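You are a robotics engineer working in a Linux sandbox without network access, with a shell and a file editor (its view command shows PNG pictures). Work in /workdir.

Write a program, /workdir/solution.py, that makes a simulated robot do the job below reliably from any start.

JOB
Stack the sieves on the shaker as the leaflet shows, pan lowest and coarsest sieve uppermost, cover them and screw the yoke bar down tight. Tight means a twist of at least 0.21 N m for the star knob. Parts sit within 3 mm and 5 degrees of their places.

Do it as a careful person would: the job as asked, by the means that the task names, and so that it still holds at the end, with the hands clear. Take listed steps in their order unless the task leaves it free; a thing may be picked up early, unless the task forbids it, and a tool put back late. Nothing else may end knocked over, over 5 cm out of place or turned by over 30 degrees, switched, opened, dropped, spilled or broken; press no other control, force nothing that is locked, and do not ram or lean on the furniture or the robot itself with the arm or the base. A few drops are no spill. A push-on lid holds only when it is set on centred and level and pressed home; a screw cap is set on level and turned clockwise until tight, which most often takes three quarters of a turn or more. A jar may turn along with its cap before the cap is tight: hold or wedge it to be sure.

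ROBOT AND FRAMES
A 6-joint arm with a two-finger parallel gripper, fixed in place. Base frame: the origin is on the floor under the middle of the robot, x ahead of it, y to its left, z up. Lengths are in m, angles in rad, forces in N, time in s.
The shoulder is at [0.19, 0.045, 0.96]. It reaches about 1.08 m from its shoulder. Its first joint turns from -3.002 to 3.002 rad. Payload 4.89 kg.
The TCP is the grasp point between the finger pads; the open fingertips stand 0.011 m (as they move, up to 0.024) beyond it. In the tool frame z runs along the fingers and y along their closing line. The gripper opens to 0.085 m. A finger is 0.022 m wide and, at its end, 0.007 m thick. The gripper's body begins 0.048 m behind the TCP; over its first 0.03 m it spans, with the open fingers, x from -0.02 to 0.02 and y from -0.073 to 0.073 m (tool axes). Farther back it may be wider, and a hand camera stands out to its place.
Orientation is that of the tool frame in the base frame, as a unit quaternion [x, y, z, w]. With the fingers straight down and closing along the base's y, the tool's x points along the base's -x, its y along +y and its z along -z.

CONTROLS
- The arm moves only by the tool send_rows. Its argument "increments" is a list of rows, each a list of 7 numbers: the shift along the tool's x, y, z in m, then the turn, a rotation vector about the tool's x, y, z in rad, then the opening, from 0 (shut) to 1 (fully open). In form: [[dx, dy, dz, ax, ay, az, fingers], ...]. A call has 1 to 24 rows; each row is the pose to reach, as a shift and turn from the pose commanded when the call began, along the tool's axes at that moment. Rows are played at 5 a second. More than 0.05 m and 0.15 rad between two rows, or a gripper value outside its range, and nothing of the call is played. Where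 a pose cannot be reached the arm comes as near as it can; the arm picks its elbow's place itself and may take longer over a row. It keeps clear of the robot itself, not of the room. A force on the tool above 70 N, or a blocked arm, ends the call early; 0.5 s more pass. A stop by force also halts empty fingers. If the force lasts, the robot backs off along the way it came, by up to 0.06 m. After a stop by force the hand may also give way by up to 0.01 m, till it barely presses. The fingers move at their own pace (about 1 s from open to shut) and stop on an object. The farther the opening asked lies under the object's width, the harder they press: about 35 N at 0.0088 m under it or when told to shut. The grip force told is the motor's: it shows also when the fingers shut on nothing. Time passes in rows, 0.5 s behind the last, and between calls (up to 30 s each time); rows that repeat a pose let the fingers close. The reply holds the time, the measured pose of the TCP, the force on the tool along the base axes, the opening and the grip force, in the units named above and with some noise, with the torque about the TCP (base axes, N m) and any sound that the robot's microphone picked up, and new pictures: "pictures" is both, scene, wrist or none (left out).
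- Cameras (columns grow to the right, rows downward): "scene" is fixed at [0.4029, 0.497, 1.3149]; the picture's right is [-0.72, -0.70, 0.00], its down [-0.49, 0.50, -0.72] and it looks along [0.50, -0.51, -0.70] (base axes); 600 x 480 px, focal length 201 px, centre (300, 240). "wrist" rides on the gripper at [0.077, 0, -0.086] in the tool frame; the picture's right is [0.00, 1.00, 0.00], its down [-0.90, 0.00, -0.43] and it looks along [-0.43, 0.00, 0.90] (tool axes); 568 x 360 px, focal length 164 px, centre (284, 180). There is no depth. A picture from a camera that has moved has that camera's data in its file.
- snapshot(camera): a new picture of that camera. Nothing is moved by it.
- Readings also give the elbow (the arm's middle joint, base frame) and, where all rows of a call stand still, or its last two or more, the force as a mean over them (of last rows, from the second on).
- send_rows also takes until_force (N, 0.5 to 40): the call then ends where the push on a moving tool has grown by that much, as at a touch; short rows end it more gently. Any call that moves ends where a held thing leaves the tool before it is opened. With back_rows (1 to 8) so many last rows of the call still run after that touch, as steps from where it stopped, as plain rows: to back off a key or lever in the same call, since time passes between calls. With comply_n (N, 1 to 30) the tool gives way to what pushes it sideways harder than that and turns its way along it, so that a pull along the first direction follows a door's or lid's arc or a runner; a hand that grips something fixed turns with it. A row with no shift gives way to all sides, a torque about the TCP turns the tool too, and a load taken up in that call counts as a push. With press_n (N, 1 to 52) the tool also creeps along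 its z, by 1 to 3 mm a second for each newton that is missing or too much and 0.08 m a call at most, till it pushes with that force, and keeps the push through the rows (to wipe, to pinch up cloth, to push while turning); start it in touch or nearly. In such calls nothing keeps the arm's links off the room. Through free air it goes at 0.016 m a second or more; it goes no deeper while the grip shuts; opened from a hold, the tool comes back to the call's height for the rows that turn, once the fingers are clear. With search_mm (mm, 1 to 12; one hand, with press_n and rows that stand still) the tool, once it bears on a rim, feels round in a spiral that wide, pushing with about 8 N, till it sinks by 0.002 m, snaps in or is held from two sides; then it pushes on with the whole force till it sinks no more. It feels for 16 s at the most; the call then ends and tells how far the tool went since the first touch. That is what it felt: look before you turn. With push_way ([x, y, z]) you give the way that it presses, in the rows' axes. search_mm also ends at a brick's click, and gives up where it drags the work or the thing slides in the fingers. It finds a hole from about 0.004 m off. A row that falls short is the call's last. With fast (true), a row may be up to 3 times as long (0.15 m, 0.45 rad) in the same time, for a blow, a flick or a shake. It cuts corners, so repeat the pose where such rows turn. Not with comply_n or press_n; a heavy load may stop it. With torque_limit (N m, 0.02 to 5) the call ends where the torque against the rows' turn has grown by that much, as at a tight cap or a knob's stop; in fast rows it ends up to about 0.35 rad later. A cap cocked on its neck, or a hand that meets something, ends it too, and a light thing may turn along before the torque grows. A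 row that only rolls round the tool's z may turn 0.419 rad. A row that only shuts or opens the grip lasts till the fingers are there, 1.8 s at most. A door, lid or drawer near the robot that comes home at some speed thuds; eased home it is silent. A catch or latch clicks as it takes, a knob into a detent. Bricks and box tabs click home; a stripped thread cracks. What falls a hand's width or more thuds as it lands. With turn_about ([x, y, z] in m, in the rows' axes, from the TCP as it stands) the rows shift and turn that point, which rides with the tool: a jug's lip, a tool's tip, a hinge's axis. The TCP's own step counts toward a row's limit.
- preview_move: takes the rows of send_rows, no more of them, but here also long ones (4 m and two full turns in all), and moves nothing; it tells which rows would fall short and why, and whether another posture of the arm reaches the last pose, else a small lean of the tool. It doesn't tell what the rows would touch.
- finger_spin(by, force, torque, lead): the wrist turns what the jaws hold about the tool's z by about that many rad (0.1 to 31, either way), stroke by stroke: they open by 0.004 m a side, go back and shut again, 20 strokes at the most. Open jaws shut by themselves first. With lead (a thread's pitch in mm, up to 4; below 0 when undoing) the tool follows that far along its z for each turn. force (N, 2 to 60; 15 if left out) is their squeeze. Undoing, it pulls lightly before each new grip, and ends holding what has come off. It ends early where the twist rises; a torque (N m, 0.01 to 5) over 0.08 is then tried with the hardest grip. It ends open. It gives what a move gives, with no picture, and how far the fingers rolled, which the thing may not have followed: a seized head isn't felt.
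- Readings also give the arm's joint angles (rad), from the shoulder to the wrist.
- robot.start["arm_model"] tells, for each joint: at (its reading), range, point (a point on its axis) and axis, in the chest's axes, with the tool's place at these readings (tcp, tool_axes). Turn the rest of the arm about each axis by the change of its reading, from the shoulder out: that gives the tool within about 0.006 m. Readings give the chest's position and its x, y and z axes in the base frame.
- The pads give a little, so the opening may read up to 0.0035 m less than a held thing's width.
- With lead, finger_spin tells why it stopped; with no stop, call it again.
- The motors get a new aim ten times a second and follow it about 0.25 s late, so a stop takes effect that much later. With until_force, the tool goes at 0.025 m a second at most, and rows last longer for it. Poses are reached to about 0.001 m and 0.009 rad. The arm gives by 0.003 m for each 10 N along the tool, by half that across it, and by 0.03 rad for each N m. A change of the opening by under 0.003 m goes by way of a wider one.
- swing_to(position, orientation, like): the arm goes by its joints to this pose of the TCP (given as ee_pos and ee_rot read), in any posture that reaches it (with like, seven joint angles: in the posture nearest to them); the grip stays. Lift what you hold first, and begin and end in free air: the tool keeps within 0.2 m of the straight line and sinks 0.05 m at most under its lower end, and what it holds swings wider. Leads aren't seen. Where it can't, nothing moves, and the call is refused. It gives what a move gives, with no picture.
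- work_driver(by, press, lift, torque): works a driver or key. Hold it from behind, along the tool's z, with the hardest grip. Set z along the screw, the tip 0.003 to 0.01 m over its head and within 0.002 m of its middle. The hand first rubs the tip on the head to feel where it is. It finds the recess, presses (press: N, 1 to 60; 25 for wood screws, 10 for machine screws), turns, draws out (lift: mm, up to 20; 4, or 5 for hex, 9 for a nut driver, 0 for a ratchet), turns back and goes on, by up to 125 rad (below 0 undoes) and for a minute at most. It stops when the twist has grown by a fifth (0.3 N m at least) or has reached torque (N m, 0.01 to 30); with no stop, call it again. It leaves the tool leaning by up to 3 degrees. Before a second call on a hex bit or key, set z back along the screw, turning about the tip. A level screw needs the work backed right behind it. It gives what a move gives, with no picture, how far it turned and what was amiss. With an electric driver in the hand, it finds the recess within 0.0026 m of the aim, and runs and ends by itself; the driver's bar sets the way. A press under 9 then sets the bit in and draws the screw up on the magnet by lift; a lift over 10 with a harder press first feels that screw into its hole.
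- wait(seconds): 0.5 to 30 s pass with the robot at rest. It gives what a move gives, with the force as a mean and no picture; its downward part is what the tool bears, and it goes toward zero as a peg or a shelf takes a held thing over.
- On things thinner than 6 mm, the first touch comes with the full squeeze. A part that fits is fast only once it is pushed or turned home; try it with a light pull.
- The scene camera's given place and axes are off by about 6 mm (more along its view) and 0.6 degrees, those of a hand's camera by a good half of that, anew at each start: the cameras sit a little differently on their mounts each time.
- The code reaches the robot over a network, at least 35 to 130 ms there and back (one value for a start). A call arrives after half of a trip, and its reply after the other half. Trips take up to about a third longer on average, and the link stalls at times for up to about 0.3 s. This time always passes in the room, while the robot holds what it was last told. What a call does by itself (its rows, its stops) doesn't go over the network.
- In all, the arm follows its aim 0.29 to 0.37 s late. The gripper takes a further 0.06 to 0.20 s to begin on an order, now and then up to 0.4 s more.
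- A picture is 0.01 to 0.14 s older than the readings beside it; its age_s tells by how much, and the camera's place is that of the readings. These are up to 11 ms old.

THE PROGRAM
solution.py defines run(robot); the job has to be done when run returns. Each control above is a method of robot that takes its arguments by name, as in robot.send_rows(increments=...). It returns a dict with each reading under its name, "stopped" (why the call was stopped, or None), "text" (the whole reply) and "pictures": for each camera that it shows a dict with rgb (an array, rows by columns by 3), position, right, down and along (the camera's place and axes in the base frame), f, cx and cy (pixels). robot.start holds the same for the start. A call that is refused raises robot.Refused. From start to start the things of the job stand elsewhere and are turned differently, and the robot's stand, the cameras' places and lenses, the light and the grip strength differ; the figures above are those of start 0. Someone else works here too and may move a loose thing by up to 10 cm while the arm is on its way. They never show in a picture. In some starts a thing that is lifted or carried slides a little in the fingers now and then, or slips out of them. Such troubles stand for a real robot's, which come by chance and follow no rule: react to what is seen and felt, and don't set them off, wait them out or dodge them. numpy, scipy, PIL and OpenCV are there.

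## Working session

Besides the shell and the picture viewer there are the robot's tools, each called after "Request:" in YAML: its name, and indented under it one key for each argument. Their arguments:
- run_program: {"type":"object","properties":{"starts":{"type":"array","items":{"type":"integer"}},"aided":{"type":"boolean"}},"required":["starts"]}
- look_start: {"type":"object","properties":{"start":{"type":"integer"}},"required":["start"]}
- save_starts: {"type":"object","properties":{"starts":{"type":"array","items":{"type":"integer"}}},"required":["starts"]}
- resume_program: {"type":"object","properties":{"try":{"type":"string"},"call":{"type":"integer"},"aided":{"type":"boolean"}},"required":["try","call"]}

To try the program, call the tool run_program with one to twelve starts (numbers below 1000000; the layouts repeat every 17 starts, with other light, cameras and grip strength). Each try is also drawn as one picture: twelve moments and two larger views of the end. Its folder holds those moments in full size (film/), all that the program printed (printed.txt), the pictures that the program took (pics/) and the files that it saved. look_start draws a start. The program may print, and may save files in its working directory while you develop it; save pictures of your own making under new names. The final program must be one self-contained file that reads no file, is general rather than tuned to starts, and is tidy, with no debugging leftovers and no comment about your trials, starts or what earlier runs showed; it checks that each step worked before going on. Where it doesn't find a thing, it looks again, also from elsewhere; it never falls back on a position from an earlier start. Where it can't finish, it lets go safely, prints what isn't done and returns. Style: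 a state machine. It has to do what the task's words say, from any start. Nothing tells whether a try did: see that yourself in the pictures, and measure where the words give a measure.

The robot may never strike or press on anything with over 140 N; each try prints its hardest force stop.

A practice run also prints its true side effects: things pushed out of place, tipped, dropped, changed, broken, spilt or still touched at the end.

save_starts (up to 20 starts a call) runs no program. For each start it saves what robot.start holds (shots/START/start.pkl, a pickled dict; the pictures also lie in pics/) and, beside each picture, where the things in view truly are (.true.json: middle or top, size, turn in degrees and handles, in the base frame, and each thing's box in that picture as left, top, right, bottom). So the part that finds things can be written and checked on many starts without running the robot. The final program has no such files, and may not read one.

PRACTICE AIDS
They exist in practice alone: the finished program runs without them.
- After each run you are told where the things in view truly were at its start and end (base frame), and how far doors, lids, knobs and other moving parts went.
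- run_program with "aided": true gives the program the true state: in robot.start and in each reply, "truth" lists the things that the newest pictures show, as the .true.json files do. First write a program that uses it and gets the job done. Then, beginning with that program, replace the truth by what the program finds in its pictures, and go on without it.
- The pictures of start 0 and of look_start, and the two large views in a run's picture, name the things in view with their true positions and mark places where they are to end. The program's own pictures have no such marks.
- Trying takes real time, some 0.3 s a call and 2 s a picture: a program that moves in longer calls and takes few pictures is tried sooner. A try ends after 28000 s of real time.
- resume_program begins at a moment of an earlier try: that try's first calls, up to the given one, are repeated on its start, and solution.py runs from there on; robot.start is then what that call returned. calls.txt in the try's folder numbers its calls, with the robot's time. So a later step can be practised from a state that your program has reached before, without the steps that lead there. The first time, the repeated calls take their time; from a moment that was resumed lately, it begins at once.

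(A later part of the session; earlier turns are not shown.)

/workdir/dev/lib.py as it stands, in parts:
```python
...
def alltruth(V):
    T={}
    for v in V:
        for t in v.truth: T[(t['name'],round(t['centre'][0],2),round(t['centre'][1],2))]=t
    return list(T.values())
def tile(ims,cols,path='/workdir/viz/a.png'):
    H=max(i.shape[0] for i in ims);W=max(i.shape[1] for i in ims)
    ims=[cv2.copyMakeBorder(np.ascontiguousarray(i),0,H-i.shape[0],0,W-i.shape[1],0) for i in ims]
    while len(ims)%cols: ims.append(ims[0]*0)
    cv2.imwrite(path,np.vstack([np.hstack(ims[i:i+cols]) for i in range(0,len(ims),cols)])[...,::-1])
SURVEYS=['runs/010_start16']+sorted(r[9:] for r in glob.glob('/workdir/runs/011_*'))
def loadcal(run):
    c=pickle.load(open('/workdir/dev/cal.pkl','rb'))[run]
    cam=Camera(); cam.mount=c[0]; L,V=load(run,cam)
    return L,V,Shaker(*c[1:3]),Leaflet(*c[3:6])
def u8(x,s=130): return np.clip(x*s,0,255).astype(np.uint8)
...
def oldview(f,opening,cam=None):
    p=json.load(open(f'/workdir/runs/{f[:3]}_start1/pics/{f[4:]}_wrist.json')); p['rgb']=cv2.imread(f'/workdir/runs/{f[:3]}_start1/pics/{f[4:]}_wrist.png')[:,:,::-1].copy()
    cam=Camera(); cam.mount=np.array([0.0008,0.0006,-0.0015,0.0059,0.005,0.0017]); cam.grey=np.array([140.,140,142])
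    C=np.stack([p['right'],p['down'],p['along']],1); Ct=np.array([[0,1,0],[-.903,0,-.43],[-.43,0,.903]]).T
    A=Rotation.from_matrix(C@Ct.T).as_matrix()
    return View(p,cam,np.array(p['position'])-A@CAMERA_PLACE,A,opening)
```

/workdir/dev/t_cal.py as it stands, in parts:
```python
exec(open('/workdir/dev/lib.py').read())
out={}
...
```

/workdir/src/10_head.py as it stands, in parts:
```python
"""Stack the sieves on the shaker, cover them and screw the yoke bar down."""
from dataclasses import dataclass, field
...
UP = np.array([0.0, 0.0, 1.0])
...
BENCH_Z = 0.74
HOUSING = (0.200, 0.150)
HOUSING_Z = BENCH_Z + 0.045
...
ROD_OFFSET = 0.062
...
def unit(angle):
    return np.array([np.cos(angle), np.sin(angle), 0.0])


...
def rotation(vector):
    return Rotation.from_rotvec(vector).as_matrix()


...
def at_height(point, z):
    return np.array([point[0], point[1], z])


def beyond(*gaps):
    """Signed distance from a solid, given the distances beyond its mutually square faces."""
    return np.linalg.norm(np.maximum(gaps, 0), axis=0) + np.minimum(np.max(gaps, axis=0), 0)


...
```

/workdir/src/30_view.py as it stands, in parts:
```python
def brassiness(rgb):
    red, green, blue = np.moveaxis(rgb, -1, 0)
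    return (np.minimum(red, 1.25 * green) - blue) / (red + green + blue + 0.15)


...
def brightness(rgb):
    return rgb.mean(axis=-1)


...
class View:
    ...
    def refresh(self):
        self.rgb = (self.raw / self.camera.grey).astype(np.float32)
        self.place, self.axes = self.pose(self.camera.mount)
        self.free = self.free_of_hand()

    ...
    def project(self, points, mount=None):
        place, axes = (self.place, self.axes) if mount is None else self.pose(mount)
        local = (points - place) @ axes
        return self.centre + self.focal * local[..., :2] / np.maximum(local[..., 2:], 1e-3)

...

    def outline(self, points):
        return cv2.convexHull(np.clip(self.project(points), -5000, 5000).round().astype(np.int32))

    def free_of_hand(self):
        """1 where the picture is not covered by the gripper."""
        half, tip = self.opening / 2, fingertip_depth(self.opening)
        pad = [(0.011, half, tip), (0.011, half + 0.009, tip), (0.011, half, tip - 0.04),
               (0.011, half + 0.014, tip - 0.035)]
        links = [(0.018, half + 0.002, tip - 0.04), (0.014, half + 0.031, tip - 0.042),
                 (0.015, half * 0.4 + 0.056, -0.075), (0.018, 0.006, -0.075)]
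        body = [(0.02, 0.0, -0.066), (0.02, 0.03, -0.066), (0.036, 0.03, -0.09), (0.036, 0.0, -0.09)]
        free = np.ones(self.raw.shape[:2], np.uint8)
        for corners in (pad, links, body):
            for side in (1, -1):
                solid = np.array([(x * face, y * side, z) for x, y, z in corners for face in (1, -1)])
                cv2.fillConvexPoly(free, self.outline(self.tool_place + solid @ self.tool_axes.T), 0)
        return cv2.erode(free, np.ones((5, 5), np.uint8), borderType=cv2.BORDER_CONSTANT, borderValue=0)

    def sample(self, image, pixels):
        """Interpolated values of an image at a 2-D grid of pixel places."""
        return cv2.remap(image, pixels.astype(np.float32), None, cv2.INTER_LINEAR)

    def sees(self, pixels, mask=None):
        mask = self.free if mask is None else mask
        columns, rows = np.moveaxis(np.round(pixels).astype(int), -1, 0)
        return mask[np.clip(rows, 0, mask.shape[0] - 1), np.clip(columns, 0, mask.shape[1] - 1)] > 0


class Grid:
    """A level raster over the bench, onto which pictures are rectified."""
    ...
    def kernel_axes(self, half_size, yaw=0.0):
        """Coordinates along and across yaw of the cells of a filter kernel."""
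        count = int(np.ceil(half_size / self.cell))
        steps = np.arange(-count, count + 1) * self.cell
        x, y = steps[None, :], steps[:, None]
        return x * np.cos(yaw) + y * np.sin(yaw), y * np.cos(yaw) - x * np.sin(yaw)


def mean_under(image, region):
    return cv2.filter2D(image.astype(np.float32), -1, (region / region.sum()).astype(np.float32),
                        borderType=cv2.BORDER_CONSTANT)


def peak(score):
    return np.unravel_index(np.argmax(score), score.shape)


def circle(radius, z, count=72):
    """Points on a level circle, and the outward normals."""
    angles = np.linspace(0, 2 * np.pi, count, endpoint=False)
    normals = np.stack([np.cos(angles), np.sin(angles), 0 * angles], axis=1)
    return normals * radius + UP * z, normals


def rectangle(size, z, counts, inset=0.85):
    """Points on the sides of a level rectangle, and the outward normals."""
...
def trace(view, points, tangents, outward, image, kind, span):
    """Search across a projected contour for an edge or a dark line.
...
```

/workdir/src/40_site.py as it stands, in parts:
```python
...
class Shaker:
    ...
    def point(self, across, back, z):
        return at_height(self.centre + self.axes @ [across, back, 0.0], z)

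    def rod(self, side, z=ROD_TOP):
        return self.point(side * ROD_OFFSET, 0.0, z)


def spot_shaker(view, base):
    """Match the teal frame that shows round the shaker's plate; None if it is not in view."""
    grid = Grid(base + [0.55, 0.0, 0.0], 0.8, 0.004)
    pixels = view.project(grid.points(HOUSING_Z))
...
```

View /workdir/viz/a.png

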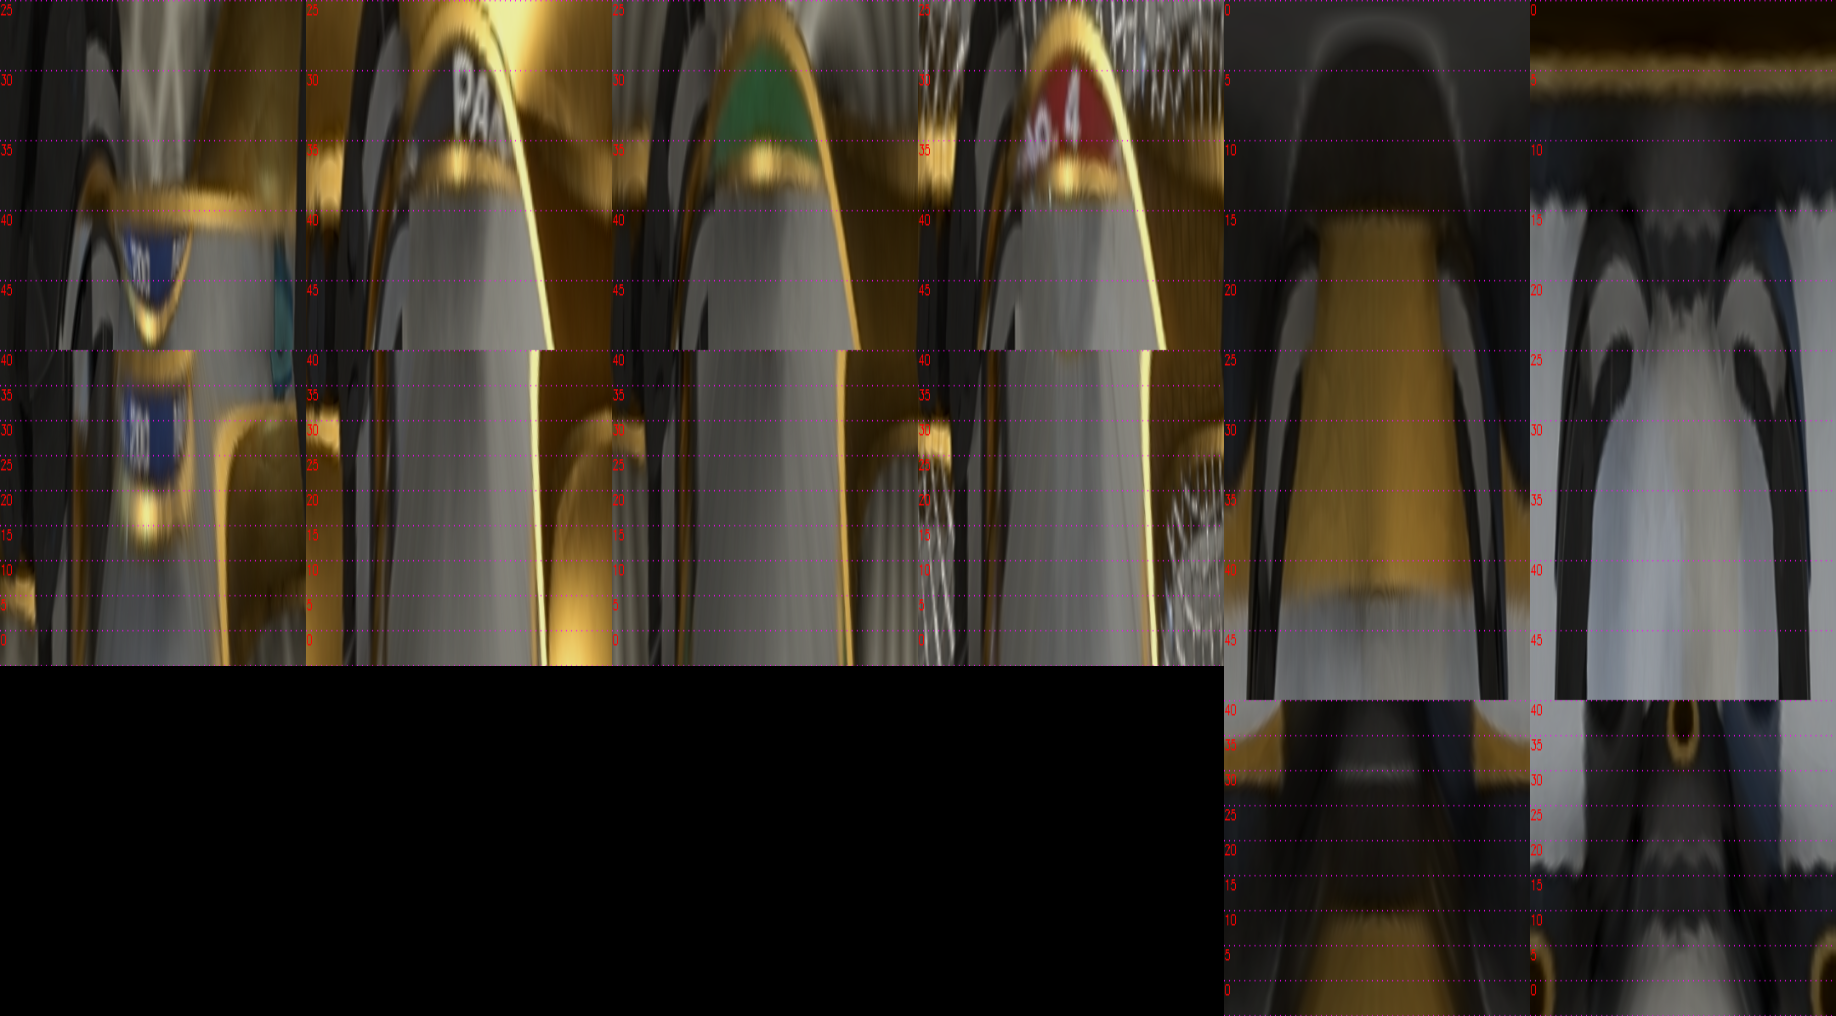

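```bash
cd /workdir && cat > src/50_parts.py <<'E'


@dataclass
class Outline:
    """Points on a part's edges with their tangents; those that are one-sided show only towards the camera."""
    points: np.ndarray
    tangents: np.ndarray
    outward: np.ndarray
    one_sided: np.ndarray

    @staticmethod
    def of(*edges):
        points, outward = (np.vstack([edge[i] for edge in edges]) for i in (0, 1))
        one_sided = np.concatenate([np.full(len(edge[0]), len(edge) > 2) for edge in edges])
        return Outline(points, np.cross(UP, outward), outward, one_sided)

    def seen_from(self, view, pose):
        place, axes = pose
        points = place + self.points @ axes.T
        sight = view.place - points
        facing = np.sum(sight * (self.outward @ axes.T), axis=1) > 0.25 * np.linalg.norm(sight, axis=1)
        keep = facing | ~self.one_sided
        return Outline(self.points[keep], self.tangents[keep], self.outward[keep], self.one_sided[keep])


@dataclass(eq=False)
class Shape:
    """A kind of part. Its frame has the origin in the middle of its foot and z up."""
    radius: float
    height: float
    grip: np.ndarray
    width: float
    approach_width: float
    outline: Outline
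    length: float = 0.0


def yoke_hole(side):
    points, outward = circle(0.0047, 0.016, 24)
    return points + [side * ROD_OFFSET, 0.0, 0.0], outward


SIEVE = Shape(0.042, 0.033, np.array([0.0, -0.0395, 0.041]), 0.0047, 0.030, Outline.of(
    circle(0.0415, 0.033, 90), circle(0.0385, 0.033, 90), (*circle(0.0415, 0.020, 90), "near side"),
    (*circle(0.0415, 0.012, 60), "near side")))
COVER = Shape(0.042, 0.031, np.array([0.0, 0.0, 0.037]), 0.0315, 0.055, Outline.of(
    circle(0.042, 0.009, 120), (*circle(0.016, 0.009, 48), "near side")))
YOKE = Shape(0.012, 0.016, np.array([0.0, 0.0, 0.027]), 0.024, 0.048, Outline.of(
    rectangle((0.156, 0.024), 0.016, (30, 10)), yoke_hole(1), yoke_hole(-1)), length=0.156)
KNOB = Shape(0.016, 0.018, np.array([0.0, 0.0, 0.027]), 0.0315, 0.052, Outline.of(
    circle(0.007, 0.018, 36), circle(0.004, 0.018, 24)))


@dataclass(eq=False)
class Part:
    """A part as it was last seen."""
    shape: Shape
    place: np.ndarray
    axes: np.ndarray
    score: float = 0.0
    name: str = ""

    @property
    def pose(self):
        return self.place, self.axes

    def distance(self, points):
        along, across, up = np.moveaxis((points - self.place) @ self.axes, -1, 0)
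        shape = self.shape
        along = np.maximum(np.abs(along) - max(shape.length / 2 - shape.radius, 0.0), 0.0)
        return beyond(np.hypot(along, across) - shape.radius, np.abs(up - shape.height / 2) - shape.height / 2)


class Mosaic:
    """Views blended on a level raster, leaving out whatever the given solids hide."""

    def __init__(self, views, grid, solids):
        self.grid, self.views, self.masks = grid, views, []
        for view in views:
            mask = view.free.copy()
            for corners in solids:
                if np.all((corners - view.place) @ view.axes[:, 2] > 0.01):
                    cv2.fillConvexPoly(mask, view.outline(corners), 0)
            self.masks.append(mask)

    def at(self, height):
        """Colours at a height over the bench, and where they are known."""
        points, total, weights = self.grid.points(BENCH_Z + height), 0.0, 1e-9
        for view, mask in zip(self.views, self.masks):
            pixels, sight = view.project(points), view.place - points
            weight = view.sees(pixels, mask) * sight[..., 2] ** 3 / np.linalg.norm(sight, axis=-1) ** 5
            total, weights = total + view.sample(view.rgb, pixels) * weight[..., None], weights + weight
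        return (total / weights[..., None]).astype(np.float32), weights > 0.3

    def ring_means(self, image, known, inner, outer, sectors):
        """Means over the sectors of a ring round each cell, sorted; unknown sectors take the whole ring's mean."""
        x, y = self.grid.kernel_axes(outer)
        ring = (np.hypot(x, y) >= inner) & (np.hypot(x, y) <= outer)
        sector = np.floor((np.arctan2(y, x) / (2 * np.pi) + 0.51) * sectors) % sectors
        sums = np.array([mean_under(image * known, ring & (sector == k)) for k in range(sectors)])
        shares = np.array([mean_under(known, ring & (sector == k)) for k in range(sectors)])
        whole = sums.mean(axis=0) / np.maximum(shares.mean(axis=0), 0.6)
        return np.sort(np.where(shares > 0.5, sums / np.maximum(shares, 0.5), whole), axis=0)

    def sieve_score(self):
        rgb, known = self.at(SIEVE.height)
        brass = np.clip(brassiness(rgb), 0.0, 0.25) / 0.25
        rim = self.ring_means(brass, known, 0.0365, 0.0415, 12)
        round_it = self.ring_means(brass, known, 0.0445, 0.050, 12)
        return rim[:6].mean(axis=0) - round_it[:9].mean(axis=0), None

    def cover_score(self):
        rgb, known = self.at(0.009)
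        brass = np.clip(brassiness(rgb), 0.0, 0.25) / 0.25
        disc = self.ring_means(brass, known, 0.020, 0.040, 12)[3:].mean(axis=0)
        round_it = self.ring_means(brass, known, 0.044, 0.050, 12)[:9].mean(axis=0)
        rgb, known = self.at(COVER.height)
        handle = self.ring_means(np.clip(brassiness(rgb) / 0.25, 0.0, 1.0), known, 0.0, 0.013, 1)[0]
        darkness = np.clip(3.0 * (0.85 - self.ring_means(brightness(rgb), known, 0.0, 0.013, 1)[0]), 0.0, 1.0)
        return (disc - round_it - handle) * darkness * known, None

    def knob_score(self):
        rgb, known = self.at(KNOB.height)
        light, brass = brightness(rgb), np.clip(brassiness(rgb), 0.0, 0.2) / 0.2
        body = self.ring_means(light, known, 0.009, 0.014, 6)[-2]
        bench = self.ring_means(light, known, 0.022, 0.030, 8)[2]
        insert = self.ring_means(brass, known, 0.003, 0.007, 1)[0] - self.ring_means(brass, known, 0.01, 0.015, 1)[0]
        return np.sqrt(np.clip(1.0 - body / (bench + 0.05), 0.0, 0.5) * 2 * np.clip(insert, 0.0, 1.0)) * known, None

    def yoke_score(self):
        rgb, known = self.at(YOKE.height)
        light, grid = brightness(rgb), self.grid
        face = self.ring_means(light, known, 0.0065, 0.0105, 6)[0]
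        hole = self.ring_means(light, known, 0.0, 0.0035, 1)[0]
        plain = np.clip(2.0 - 12 * np.abs(self.ring_means(brassiness(rgb), known, 0.0, 0.0105, 1)[0]), 0.0, 1.0)
        holes = (np.clip(1.0 - hole / (face + 0.03), 0.0, 0.4) / 0.4 * plain * known).astype(np.float32)
        steps = [np.diff(np.log(light + 0.1), axis=axis, prepend=0) * known for axis in (1, 0)]
        best, yaws = np.zeros_like(holes), np.zeros_like(holes)
        for yaw in np.radians(np.arange(0, 180, 1.5)):
            shift = unit(yaw)[:2] * ROD_OFFSET / grid.cell
            first, second = (cv2.warpAffine(holes, np.c_[np.eye(2), side * shift], holes.shape[::-1])
                             for side in (1, -1))
            score = np.sqrt(first * second)
            if score.max() > 0.2:
                along, across = map(np.abs, grid.kernel_axes(0.08, yaw))
                edges = np.clip(np.abs(steps[1] * np.cos(yaw) - steps[0] * np.sin(yaw)) / 0.06, 0.0, 1.0)
                sides = mean_under(edges, (along < 0.075) & (np.abs(across - 0.012) < 0.002))
                middle = mean_under(edges, (along < 0.052) & (across < 0.007))
                score = np.sqrt(score * np.clip(1.3 * (sides - middle), 0.0, 1.0))
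                yaws[score > best] = yaw
                best = np.maximum(best, score)
        return best, yaws

    def find(self, shape, count, least):
        """The best matches of a shape standing on the bench."""
        score, yaws = {SIEVE: self.sieve_score, COVER: self.cover_score, KNOB: self.knob_score,
                       YOKE: self.yoke_score}[shape]()
        found, points = [], self.grid.points(BENCH_Z)
        while len(found) < count and score.max() > least:
            index = peak(score)
            yaw = 0.0 if yaws is None else yaws[index]
            found.append(Part(shape, points[index], rotation(UP * yaw), score[index]))
            score[np.linalg.norm(points - points[index], axis=-1) < max(1.7 * shape.radius, shape.length / 2)] = 0.0
        return found
E
cat >> src/40_site.py <<'E'
E
python3 - <<'E'
s=open('/workdir/src/40_site.py').read()
s=s.replace('''        return self.point(side * ROD_OFFSET, 0.0, z)
''','''        return self.point(side * ROD_OFFSET, 0.0, z)

    def corners(self):
        return np.array([self.point(a * HOUSING[0] / 2, b * HOUSING[1] / 2, z)
                         for a in (1, -1) for b in (1, -1) for z in (BENCH_Z, HOUSING_Z)])
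''')
open('/workdir/src/40_site.py','w').write(s)
E
cat > dev/t_find.py <<'E'
exec(open('/workdir/dev/lib.py').read())
def kind(n): return {'sieve cover':COVER,'yoke bar':YOKE,'star knob':KNOB,'leaflet':None}.get(n,SIEVE)
for run in SURVEYS:
    L,V,sh,lf=loadcal(run); T=alltruth(V); t0=time.time()
    m=Mosaic(V,Grid(sh.centre,0.62,0.002),[lf.corners(),sh.corners()]); s=run[9:]
    for shape,n,nm in ((SIEVE,7,'S'),(COVER,2,'C'),(KNOB,4,'K'),(YOKE,2,'Y')):
        s+=' |'+nm
        for p in m.find(shape,n,0.05):
            t=min([t for t in T if t['name']!='leaflet'],key=lambda t:np.linalg.norm(p.place[:2]-t['centre'][:2])); d=np.linalg.norm(p.place[:2]-t['centre'][:2])
            s+=f" {p.score:.2f}"+(f"({d*1e3:.0f})" if kind(t['name']) is shape and d<.01 else '*'+(t['name'][-5:] if d<.05 else ''))
    print(s,round(time.time()-t0))
E
python3 dev/t_find.py
```

```text
start16 |S 0.70(1) 0.68(2) 0.56(1) 0.55(4) 0.51*cover 0.50(2) 0.11* |C 0.76(1) 0.15*sieve |K 0.86(0) 0.76(0) 0.58* 0.58* |Y 1.00(1) 0.42* 13
start0 |S 0.67(3) 0.46(3) 0.45(4) 0.42*cover 0.35(2) 0.32(6) 0.20* |C 0.59(2) 0.13*sieve |K 0.73* 0.66(2) 0.59(2) 0.47* |Y 1.00(0) 0.47* 13
start10 |S 0.70(2) 0.53(1) 0.53(5) 0.50(3) 0.40*cover 0.27(3) 0.17* |C 0.33(0) |K 0.78(1) 0.70* 0.64(3) 0.49* |Y 1.00(1) 0.68* 13
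start11 |S 0.72(2) 0.53(2) 0.50(4) 0.50(3) 0.36(0) 0.36*cover 0.11* |C 0.31(2) |K 0.87(0) 0.68(2) 0.60* 0.46* |Y 1.00(0) 0.42* 12
start13 |S 0.72(1) 0.54(7) 0.46(3) 0.43(3) 0.42(1) 0.32*cover 0.13* |C 0.43(2) 0.22*sieve |K 0.73(2) 0.73(2) 0.57* 0.52* |Y 1.00(1) 0.42* 12
start14 |S 0.66(0) 0.55(4) 0.48(2) 0.44(2) 0.41*cover 0.36(3) 0.06* |C 0.58(2) 0.14*sieve |K 0.79(1) 0.71(3) 0.42*sieve 0.41* |Y 0.85(2) 0.47* 12
start15 |S 0.61(0) 0.47(1) 0.46(1) 0.42*cover 0.40(2) 0.32*sieve 0.07* |C 0.43(2) 0.11* |K 0.85(0) 0.72(2) 0.54* 0.49* |Y 1.00(1) 0.42* 12
start18 |S 0.74(1) 0.49(1) 0.42(6) 0.41(3) 0.40(1) 0.32*cover 0.14* |C 0.21* 0.18* |K 0.77(2) 0.65* 0.63(3) 0.59* |Y 0.99(1) 0.45* 11
start2 |S 0.71(2) 0.51(4) 0.49*cover 0.45(1) 0.45(4) 0.40(1) 0.27* |C 0.47(1) 0.07* |K 0.73(1) 0.73(1) 0.72* 0.52* |Y 0.99(1) 0.45* 11
start4 |S 0.66(2) 0.46(1) 0.44(5) 0.40(4) 0.38(1) 0.35*cover 0.18* |C 0.19(0) 0.05* |K 0.72(2) 0.71* 0.68(1) 0.67* |Y 1.00(1) 0.55* 12
start5 |S 0.66(4) 0.52(7) 0.50(4) 0.43(4) 0.43(2) 0.28*cover 0.06* |C 0.84(1) 0.20* |K 0.84(1) 0.83(1) 0.63* 0.46* |Y 0.91(1) 0.52* 12
start7 |S 0.65(2) 0.51(3) 0.51(2) 0.43(3) 0.42(1) 0.32*cover 0.14* |C 0.33(1) 0.10* |K 0.70(2) 0.65(1) 0.58* 0.45* |Y 0.99(3) 0.42* 11
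start9 |S 0.75(0) 0.64(1) 0.52(1) 0.50(4) 0.47*cover 0.42(1) 0.20* |C 0.44(1) 0.14*sieve |K 0.84(1) 0.75(1) 0.73* 0.48* |Y 0.95(2) 0.45* 12
```

```bash
cd /workdir && cat > /tmp/a.py <<'E'
exec(open('/workdir/dev/lib.py').read())
ims=[]
for run in ('runs/011_start18','runs/011_start0'):
    L,V,sh,lf=loadcal(run); print(V[0].camera.grey)
    m=Mosaic(V,Grid(sh.centre,0.62,0.002),[lf.corners(),sh.corners()])
    rgb,k=m.at(.031); a=u8(rgb*k[...,None])
    for p in m.find(KNOB,5,.05): cv2.circle(a,(int((p.place[0]-m.grid.xs[0])/.002),int((p.place[1]-m.grid.ys[0])/.002)),14,(255,0,0))
    for p in m.find(YOKE,3,.05): cv2.circle(a,(int((p.place[0]-m.grid.xs[0])/.002),int((p.place[1]-m.grid.ys[0])/.002)),14,(0,255,0))
    ims+=[a,u8(np.dstack([brassiness(rgb)*k]*3),800),u8(np.dstack([m.knob_score()[0],m.cover_score()[0],m.sieve_score()[0]]),255)]
tile(ims,3)
E
python3 /tmp/a.py
```

```text
[114. 108. 104.]
[135. 126. 114.]
```

View /workdir/viz/a.png

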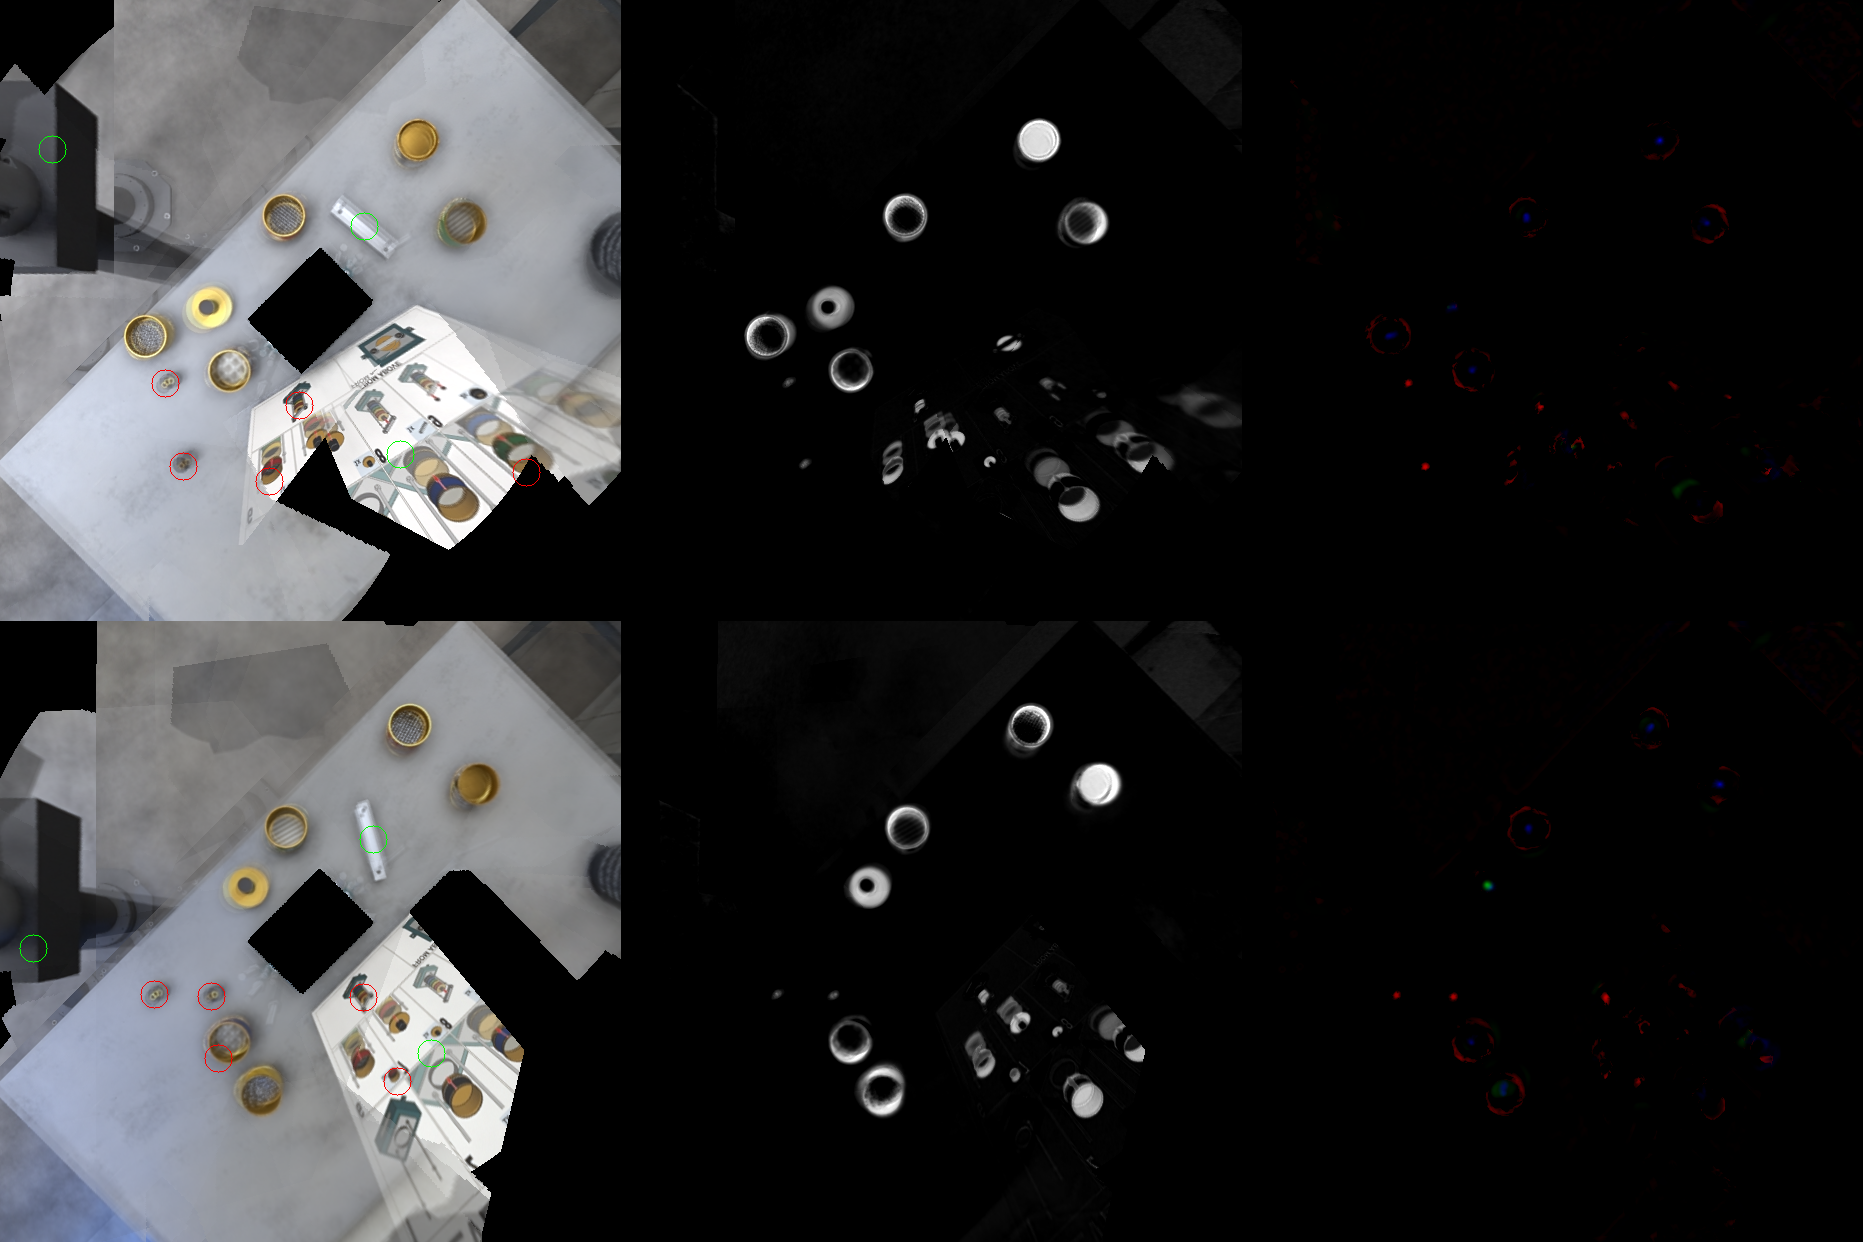

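```bash
cd /workdir && python3 - <<'E'
s=open('/workdir/src/30_view.py').read()
s=s.replace('''    def outline(self, points):
        return cv2.convexHull(np.clip(self.project(points), -5000, 5000).round().astype(np.int32))
''','''    def blank_out(self, mask, corners):
        """Clear the pixels of a mask that a convex solid covers."""
        depth = (corners - self.place) @ self.axes[:, 2] - 0.005
        crossings = [corners[i] + (corners[j] - corners[i]) * depth[i] / (depth[i] - depth[j])
                     for i in np.flatnonzero(depth > 0) for j in np.flatnonzero(depth <= 0)]
        if np.any(depth > 0):
            pixels = self.project(np.vstack([corners[depth > 0], *crossings]))
            cv2.fillConvexPoly(mask, cv2.convexHull(pixels.round().astype(np.int32)), 0)
''')
s=s.replace("cv2.fillConvexPoly(free, self.outline(self.tool_place + solid @ self.tool_axes.T), 0)","self.blank_out(free, self.tool_place + solid @ self.tool_axes.T)")
open('/workdir/src/30_view.py','w').write(s)
s=open('/workdir/src/50_parts.py').read()
s=s.replace('''                if np.all((corners - view.place) @ view.axes[:, 2] > 0.01):
                    cv2.fillConvexPoly(mask, view.outline(corners), 0)
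''','''                view.blank_out(mask, corners)
''')
s=s.replace('''        darkness = np.clip(3.0 * (0.85 - self.ring_means(brightness(rgb), known, 0.0, 0.013, 1)[0]), 0.0, 1.0)
        return (disc - round_it - handle) * darkness * known, None''','''        return (disc - round_it - handle) * known, None''')
s=s.replace("self.ring_means(brass, known, 0.020, 0.040, 12)[3:].mean(axis=0)","np.minimum(*(self.ring_means(brass, known, inner, inner + 0.008, 12)[3:9].mean(axis=0)\n                            for inner in (0.021, 0.032)))")
s=s.replace("/ 0.4 * plain * known)","/ 0.4 * plain * known * (face > 0.4))")
s+='''

def moved(pose, twists, pivot):
    """Poses reached by shifts and turns (rows of six numbers, base axes) about a pivot."""
    turns = rotation(twists[..., 3:])
    return pivot + turns @ (pose[0] - pivot) + twists[..., :3], turns @ pose[1]


def edge_support(view, outline, pose, places, axes):
    """How well the outline lies on the picture's edges, for many poses near the given one."""
    points = pose[0] + outline.points @ pose[1].T
    along = view.project(points + 1e-4 * outline.tangents @ pose[1].T) - view.project(points)
    normals = 0.9 * along[:, ::-1] * [1, -1] / np.linalg.norm(along, axis=1, keepdims=True)
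    support = []
    for first in range(0, len(places), 2000):
        chunk = slice(first, first + 2000)
        pixels = view.project(places[chunk, None] + outline.points @ np.swapaxes(axes[chunk], 1, 2))
        step = view.sample(view.soft, pixels + normals) - view.sample(view.soft, pixels - normals)
        support.append(np.sum(np.minimum(np.linalg.norm(step, axis=2) / 0.15, 1.0) * view.sees(pixels), axis=1))
    return np.concatenate(support)


def fit_pose(views, shape, pose, freedoms, pivot=None):
    """Move a pose so that the shape's edges match the views.

    Each freedom is a twist, the farthest that the pose may have moved that way, and the number of steps in
    which it is searched to either side. Returns the pose and the share of the edges that bear it out.
    """
    pivot = pose[0] if pivot is None else pivot
    twists = np.array([twist for twist, _ in freedoms])
    outlines = [shape.outline.seen_from(view, pose) for view in views]
    trials = np.stack(np.meshgrid(*[np.arange(-steps, steps + 1) / max(steps, 1) for _, steps in freedoms]), axis=-1)
    trials = trials.reshape(-1, len(freedoms))
    support = sum(edge_support(view, outline, pose, *moved(pose, trials @ twists, pivot))
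                  for view, outline in zip(views, outlines))
    amounts = trials[np.argmax(support * (1 - 0.03 * np.sum(trials ** 2, axis=1)))]

    def misfit(candidate):
        place, axes = moved(pose, candidate @ twists, pivot)
        return np.concatenate([np.sum((view.project(place + points @ axes.T) - pixels) * normals, axis=1)
                               for view, points, pixels, normals in traces])

    for span in (1.5, 1.25, 1.0):
        place, axes = moved(pose, amounts @ twists, pivot)
        traces, visible = [], 0
        for view, outline in zip(views, outlines):
            points = place + outline.points @ axes.T
            pixels, normals, strength = trace(view, points, outline.tangents @ axes.T, outline.outward @ axes.T,
                                              view.soft, "any edge", span)
            good = (strength > 0.025) & (np.linalg.norm(pixels - view.project(points), axis=1) < span - 0.15)
            traces.append((view, outline.points[good], pixels[good], normals[good]))
            visible += view.sees(view.project(points)).sum()
        amounts = least_squares(lambda a: np.r_[misfit(a), 0.3 * a], amounts, loss="soft_l1", f_scale=0.25).x
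    return moved(pose, amounts @ twists, pivot), np.sum(np.abs(misfit(amounts)) < 0.6) / max(visible, 40)


def slide(direction, reach, steps=0):
    return np.r_[direction * reach, np.zeros(3)], steps


def swivel(axis, reach, steps=0):
    return np.r_[np.zeros(3), axis * reach], steps


def fit_level(views, part, reach=0.007):
    """Refine the pose of a part that stands level at a known height."""
    freedoms = [slide(axis, reach, 10) for axis in np.eye(3)[:2]]
    if part.shape.length:
        freedoms.append(swivel(UP, 0.05, 5))
    (part.place, part.axes), part.score = fit_pose(views, part.shape, part.pose, freedoms)
    return part


def band_colours(views, pose):
    """Colours on a sieve's band, from the views in which the band shows broadest."""
    outward = circle(1.0, 0.0, 90)[1] @ pose[1].T
    colours, breadths = [], []
    for view in views:
        low, middle, high = (pose[0] + outward * 0.0415 + pose[1][:, 2] * z for z in (0.020, 0.026, 0.032))
        along = view.project(middle + 1e-4 * np.cross(pose[1][:, 2], outward)) - view.project(middle)
        rise = view.project(high) - view.project(low)
        breadth = np.abs(rise[:, 0] * along[:, 1] - rise[:, 1] * along[:, 0]) / np.linalg.norm(along, axis=1)
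        pixels = view.project(middle)
        breadths.append(breadth * view.sees(pixels) * (np.sum((view.place - middle) * outward, axis=1) > 0))
        colours.append(view.sample(view.rgb, pixels[None])[0])
    colours, breadths = np.vstack(colours), np.concatenate(breadths)
    return colours[breadths >= 0.65 * breadths.max()], breadths.max()
'''
open('/workdir/src/50_parts.py','w').write(s)
s=open('/workdir/src/30_view.py').read()
s=s.replace('''        self.place, self.axes = self.pose(self.camera.mount)
''','''        self.soft = np.sqrt(self.rgb + 0.05)
        self.place, self.axes = self.pose(self.camera.mount)
''')
open('/workdir/src/30_view.py','w').write(s)
s=open('/workdir/src/40_site.py').read()
s=s.replace('''@dataclass
class Matches:''','''def bench_grey(views, shaker):
    """The colour that the bench has in the pictures."""
    points = np.array([[shaker.point(side * across, back, BENCH_Z) for across in np.linspace(0.14, 0.4, 20)
                        for side in (1, -1)] for back in np.linspace(-0.12, 0.08, 12)])
    return np.median(np.vstack([view.sample(view.raw, view.project(points))[view.sees(view.project(points))]
                                for view in views]), axis=0)


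@dataclass
class Matches:''')
open('/workdir/src/40_site.py','w').write(s)
s=open('/workdir/dev/lib.py').read()
s=s.replace("    return L,V,Shaker(*c[1:3])","    cam.grey=bench_grey(V,Shaker(*c[1:3])); [v.refresh() for v in V]\n    return L,V,Shaker(*c[1:3])")
open('/workdir/dev/lib.py','w').write(s)
E
cat > dev/t_find.py <<'E'
exec(open('/workdir/dev/lib.py').read())
def kind(n): return {'sieve cover':COVER,'yoke bar':YOKE,'star knob':KNOB,'leaflet':None}.get(n,SIEVE)
B={}
for run in SURVEYS:
    L,V,sh,lf=loadcal(run); T=alltruth(V); t0=time.time()
    m=Mosaic(V,Grid(sh.centre,0.62,0.002),[lf.corners(),sh.corners()]); s=run[9:]
    for shape,n,nm in ((SIEVE,7,'S'),(COVER,2,'C'),(KNOB,3,'K'),(YOKE,2,'Y')):
        s+=' |'+nm
        for p in m.find(shape,n,0.15):
            sc=p.score; fit_level(V[1:],p)
            t=min([t for t in T if t['name']!='leaflet'],key=lambda t:np.linalg.norm(p.place[:2]-t['centre'][:2])); d=np.linalg.norm(p.place[:2]-t['centre'][:2])
            ok=kind(t['name']) is shape and d<.01
            s+=f" {sc*100:.0f}/{p.score*100:.0f}"+(f"({d*1e3:.1f})" if ok else '*'+(t['name'][-5:] if d<.05 else ''))
            if ok and shape is SIEVE: B.setdefault(t['name'],[]).append(band_colours(V,p.pose))
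    print(s,round(time.time()-t0))
pickle.dump(B,open('/tmp/B.pkl','wb'))
E
python3 dev/t_find.py
```

```text
start16 |S 72/51(3.8) 65/51(3.8) 56/49(3.3) 55/50(2.1) 51/31*cover 51/52(1.0) |C 85/86(0.2) 17/57*sieve |K 87/80(0.4) 76/68(0.7) 38/44*sieve |Y 100/96(1.0) 36/32* 14
start0 |S 64/53(4.1) 45/49(3.7) 44/31*cover 44/50(2.1) 39/47(3.9) 30/54(4.1) |C 76/94(0.4) 23/65*sieve |K 70/80(1.1) 64/72(0.8) 41/45*sieve |Y 100/81(1.3) 38/25* 14
start10 |S 67/50(3.7) 54/53(5.3) 52/56(2.0) 51/51(2.0) 42/33*cover 30/53(5.4) |C 78/92(0.2) 24/57*sieve |K 80/68(0.9) 68/65(2.1) 38/49*sieve |Y 100/82(1.0) 34/29* 15
start11 |S 71/52(4.1) 57/54(4.7) 50/56(2.4) 49/55(0.6) 40/48(2.7) 39/31*cover |C 70/92(0.5) 24/54*sieve |K 88/87(0.9) 72/64(1.6) 39/45*sieve |Y 100/85(1.2) 34/27* 15
start13 |S 72/50(4.1) 53/57(3.0) 46/59(2.4) 42/52(3.4) 41/48(1.5) 32/33*cover |C 68/96(1.4) 37/64*sieve |K 73/71(1.5) 73/74(1.8) 46/43*sieve |Y 100/84(1.4) 37/14* 15
start14 |S 65/47(3.9) 55/51(1.9) 52/52(5.7) 43/52(1.8) 41/35*cover 35/54(3.7) |C 64/90(0.8) |K 80/60(1.0) 74/59(2.3) 40/43*sieve |Y 86/70(1.7) 35/27* 15
start15 |S 60/49(1.9) 49/54(1.1) 46/56(2.3) 43/37*cover 43/50(3.0) 32/35*sieve |C 76/89(0.2) 32/65*sieve |K 86/76(0.4) 75/77(1.9) 38/40*sieve |Y 100/77(1.5) 33/27* 15
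start18 |S 74/49(2.9) 50/55(1.8) 44/52(2.7) 42/50(5.2) 41/51(1.8) 34/33*cover |C 59/95(0.4) |K 79/70(1.7) 67/85(2.0) 41/44*sieve |Y 99/83(0.5) 33/27* 14
start2 |S 70/53(4.5) 51/55(2.2) 50/31*cover 45/58(2.8) 44/52(3.2) 41/53(1.2) |C 79/89(0.6) 23/25* |K 75/76(0.2) 75/81(0.7) 42/46*sieve |Y 99/67(2.5) 34/28* 15
start4 |S 62/55(4.1) 47/58(2.6) 44/49(2.0) 43/54(4.4) 42/50(1.0) 38/33*cover |C 60/93(1.0) 18/63*sieve |K 77/78(0.5) 73/65(0.7) 39/36*sieve |Y 100/84(1.5) 36/27* 15
start5 |S 65/44(5.9) 52/47(3.0) 50/45(3.3) 46/48(5.6) 43/47(2.4) 31/40*cover |C 76/82(1.5) |K 84/57(1.4) 83/57(0.4) 39/33*sieve |Y 91/76(3.0) 37/26* 15
start7 |S 65/49(3.6) 52/54(1.6) 51/60(2.0) 45/56(1.9) 43/50(2.4) 33/32*cover |C 66/93(1.8) 16/60*sieve |K 73/84(0.1) 67/91(0.5) 40/44*sieve |Y 99/88(2.5) 34/39*sieve 16
start9 |S 75/51(1.7) 64/49(2.9) 52/51(3.3) 50/48(3.1) 47/35*cover 42/50(2.0) |C 86/90(0.8) 20/63*sieve |K 84/79(0.6) 76/85(1.7) 39/37*sieve |Y 96/86(1.2) 34/27* 16
```

```bash
cd /workdir && cat > /tmp/a.py <<'E'
exec(open('/workdir/dev/lib.py').read())
B={}
for run in SURVEYS:
    L,V,sh,lf=loadcal(run); T=alltruth(V)
    for t in T:
        if t['name'] in('catch pan',) or t['name'].endswith('sieve'):
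            B.setdefault(t['name'],[]).append(band_colours(V,(at_height(t['centre'],.74),np.eye(3))))
pickle.dump(B,open('/tmp/B.pkl','wb'))
rows=[]
for k,v in B.items():
    print(k,np.round([b for c,b in v],1)); print(np.round([np.median(c,0) for c,b in v],2).T)
    for c,b in v: rows.append(cv2.resize(u8(c[None]),(900,10),interpolation=cv2.INTER_NEAREST))
    rows.append(rows[-1]*0+255)
ims=[np.vstack(rows)]
for f,op in (("005/030",.03),("005/037",.0047),("005/127",.03)):
    v=oldview(f,op); z=.894 if f=='005/127' else .74
    p=Part(SIEVE,at_height(v.tool_place-v.tool_axes[:,1]*.04,z),np.eye(3)); fit_level([v],p); print(p.place,p.score)
    a=cv2.resize(v.raw*(v.free[...,None]*.5+.5),None,fx=5,fy=5,interpolation=cv2.INTER_CUBIC).clip(0,255).astype(np.uint8)
    for q in v.project(p.place+SIEVE.outline.seen_from(v,p.pose).points): cv2.circle(a,tuple(((q+.5)*5).astype(int)),1,(255,0,255),-1)
    ims.append(a[560:1300,750:1650])
tile(ims,2)
E
python3 /tmp/a.py
```

```text
catch pan [9.4 7.8 7.2 5.6 6.8 7.7 6.2 8.2 8.2 6.  6.6 8.2 8.1]
[[0.57 0.57 0.54 0.47 0.47 0.62 0.34 0.69 0.4  0.67 0.68 0.27 0.26]
 [0.57 0.53 0.5  0.41 0.43 0.59 0.3  0.67 0.33 0.63 0.59 0.24 0.27]
 [0.57 0.47 0.43 0.3  0.34 0.55 0.24 0.64 0.2  0.55 0.38 0.2  0.29]]
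dust sieve [7.1 6.2 6.6 5.5 6.8 8.4 7.6 7.3 5.  5.9 7.8 6.2 6.7]
[[0.28 0.29 0.34 0.37 0.28 0.36 0.25 0.25 0.41 0.26 0.29 0.39 0.42]
 [0.32 0.32 0.37 0.39 0.35 0.35 0.32 0.28 0.44 0.3  0.31 0.42 0.44]
 [0.5  0.52 0.53 0.51 0.61 0.45 0.54 0.45 0.55 0.48 0.46 0.64 0.59]]
sand sieve [6.3 9.1 6.5 5.5 8.3 5.8 6.8 7.3 6.5 7.4 5.9 7.  6.1]
[[0.23 0.33 0.34 0.4  0.29 0.48 0.35 0.34 0.43 0.34 0.4  0.31 0.31]
 [0.4  0.5  0.53 0.53 0.43 0.54 0.51 0.56 0.52 0.44 0.45 0.48 0.52]
 [0.22 0.36 0.3  0.33 0.23 0.41 0.31 0.34 0.28 0.23 0.25 0.28 0.3 ]]
grit sieve [6.1 5.6 7.2 7.1 6.7 6.3 6.6 8.9 7.4 7.7 8.  8.9 6.4]
[[0.89 0.96 0.97 0.9  0.96 0.82 0.97 0.8  0.82 1.02 0.78 0.89 0.92]
 [0.7  0.76 0.75 0.7  0.77 0.64 0.78 0.62 0.63 0.78 0.62 0.68 0.73]
 [0.18 0.25 0.21 0.19 0.22 0.19 0.24 0.2  0.17 0.21 0.17 0.19 0.22]]
gravel sieve [11.   6.8  8.7  7.5  7.7  9.9  6.2  8.5  8.3  8.8  8.   8.9  8.5]
[[0.53 0.64 0.73 0.83 0.58 0.82 0.67 0.83 0.68 0.69 0.77 0.62 0.69]
 [0.15 0.33 0.26 0.43 0.26 0.41 0.36 0.38 0.3  0.33 0.46 0.31 0.28]
 [0.15 0.26 0.22 0.39 0.17 0.38 0.26 0.35 0.17 0.27 0.23 0.3  0.27]]
[0.4714 0.3316 0.74  ] 0.7916666666666666
[0.4703 0.3324 0.74  ] 0.648
[0.633  0.2095 0.894 ] 0.7515151515151515
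```

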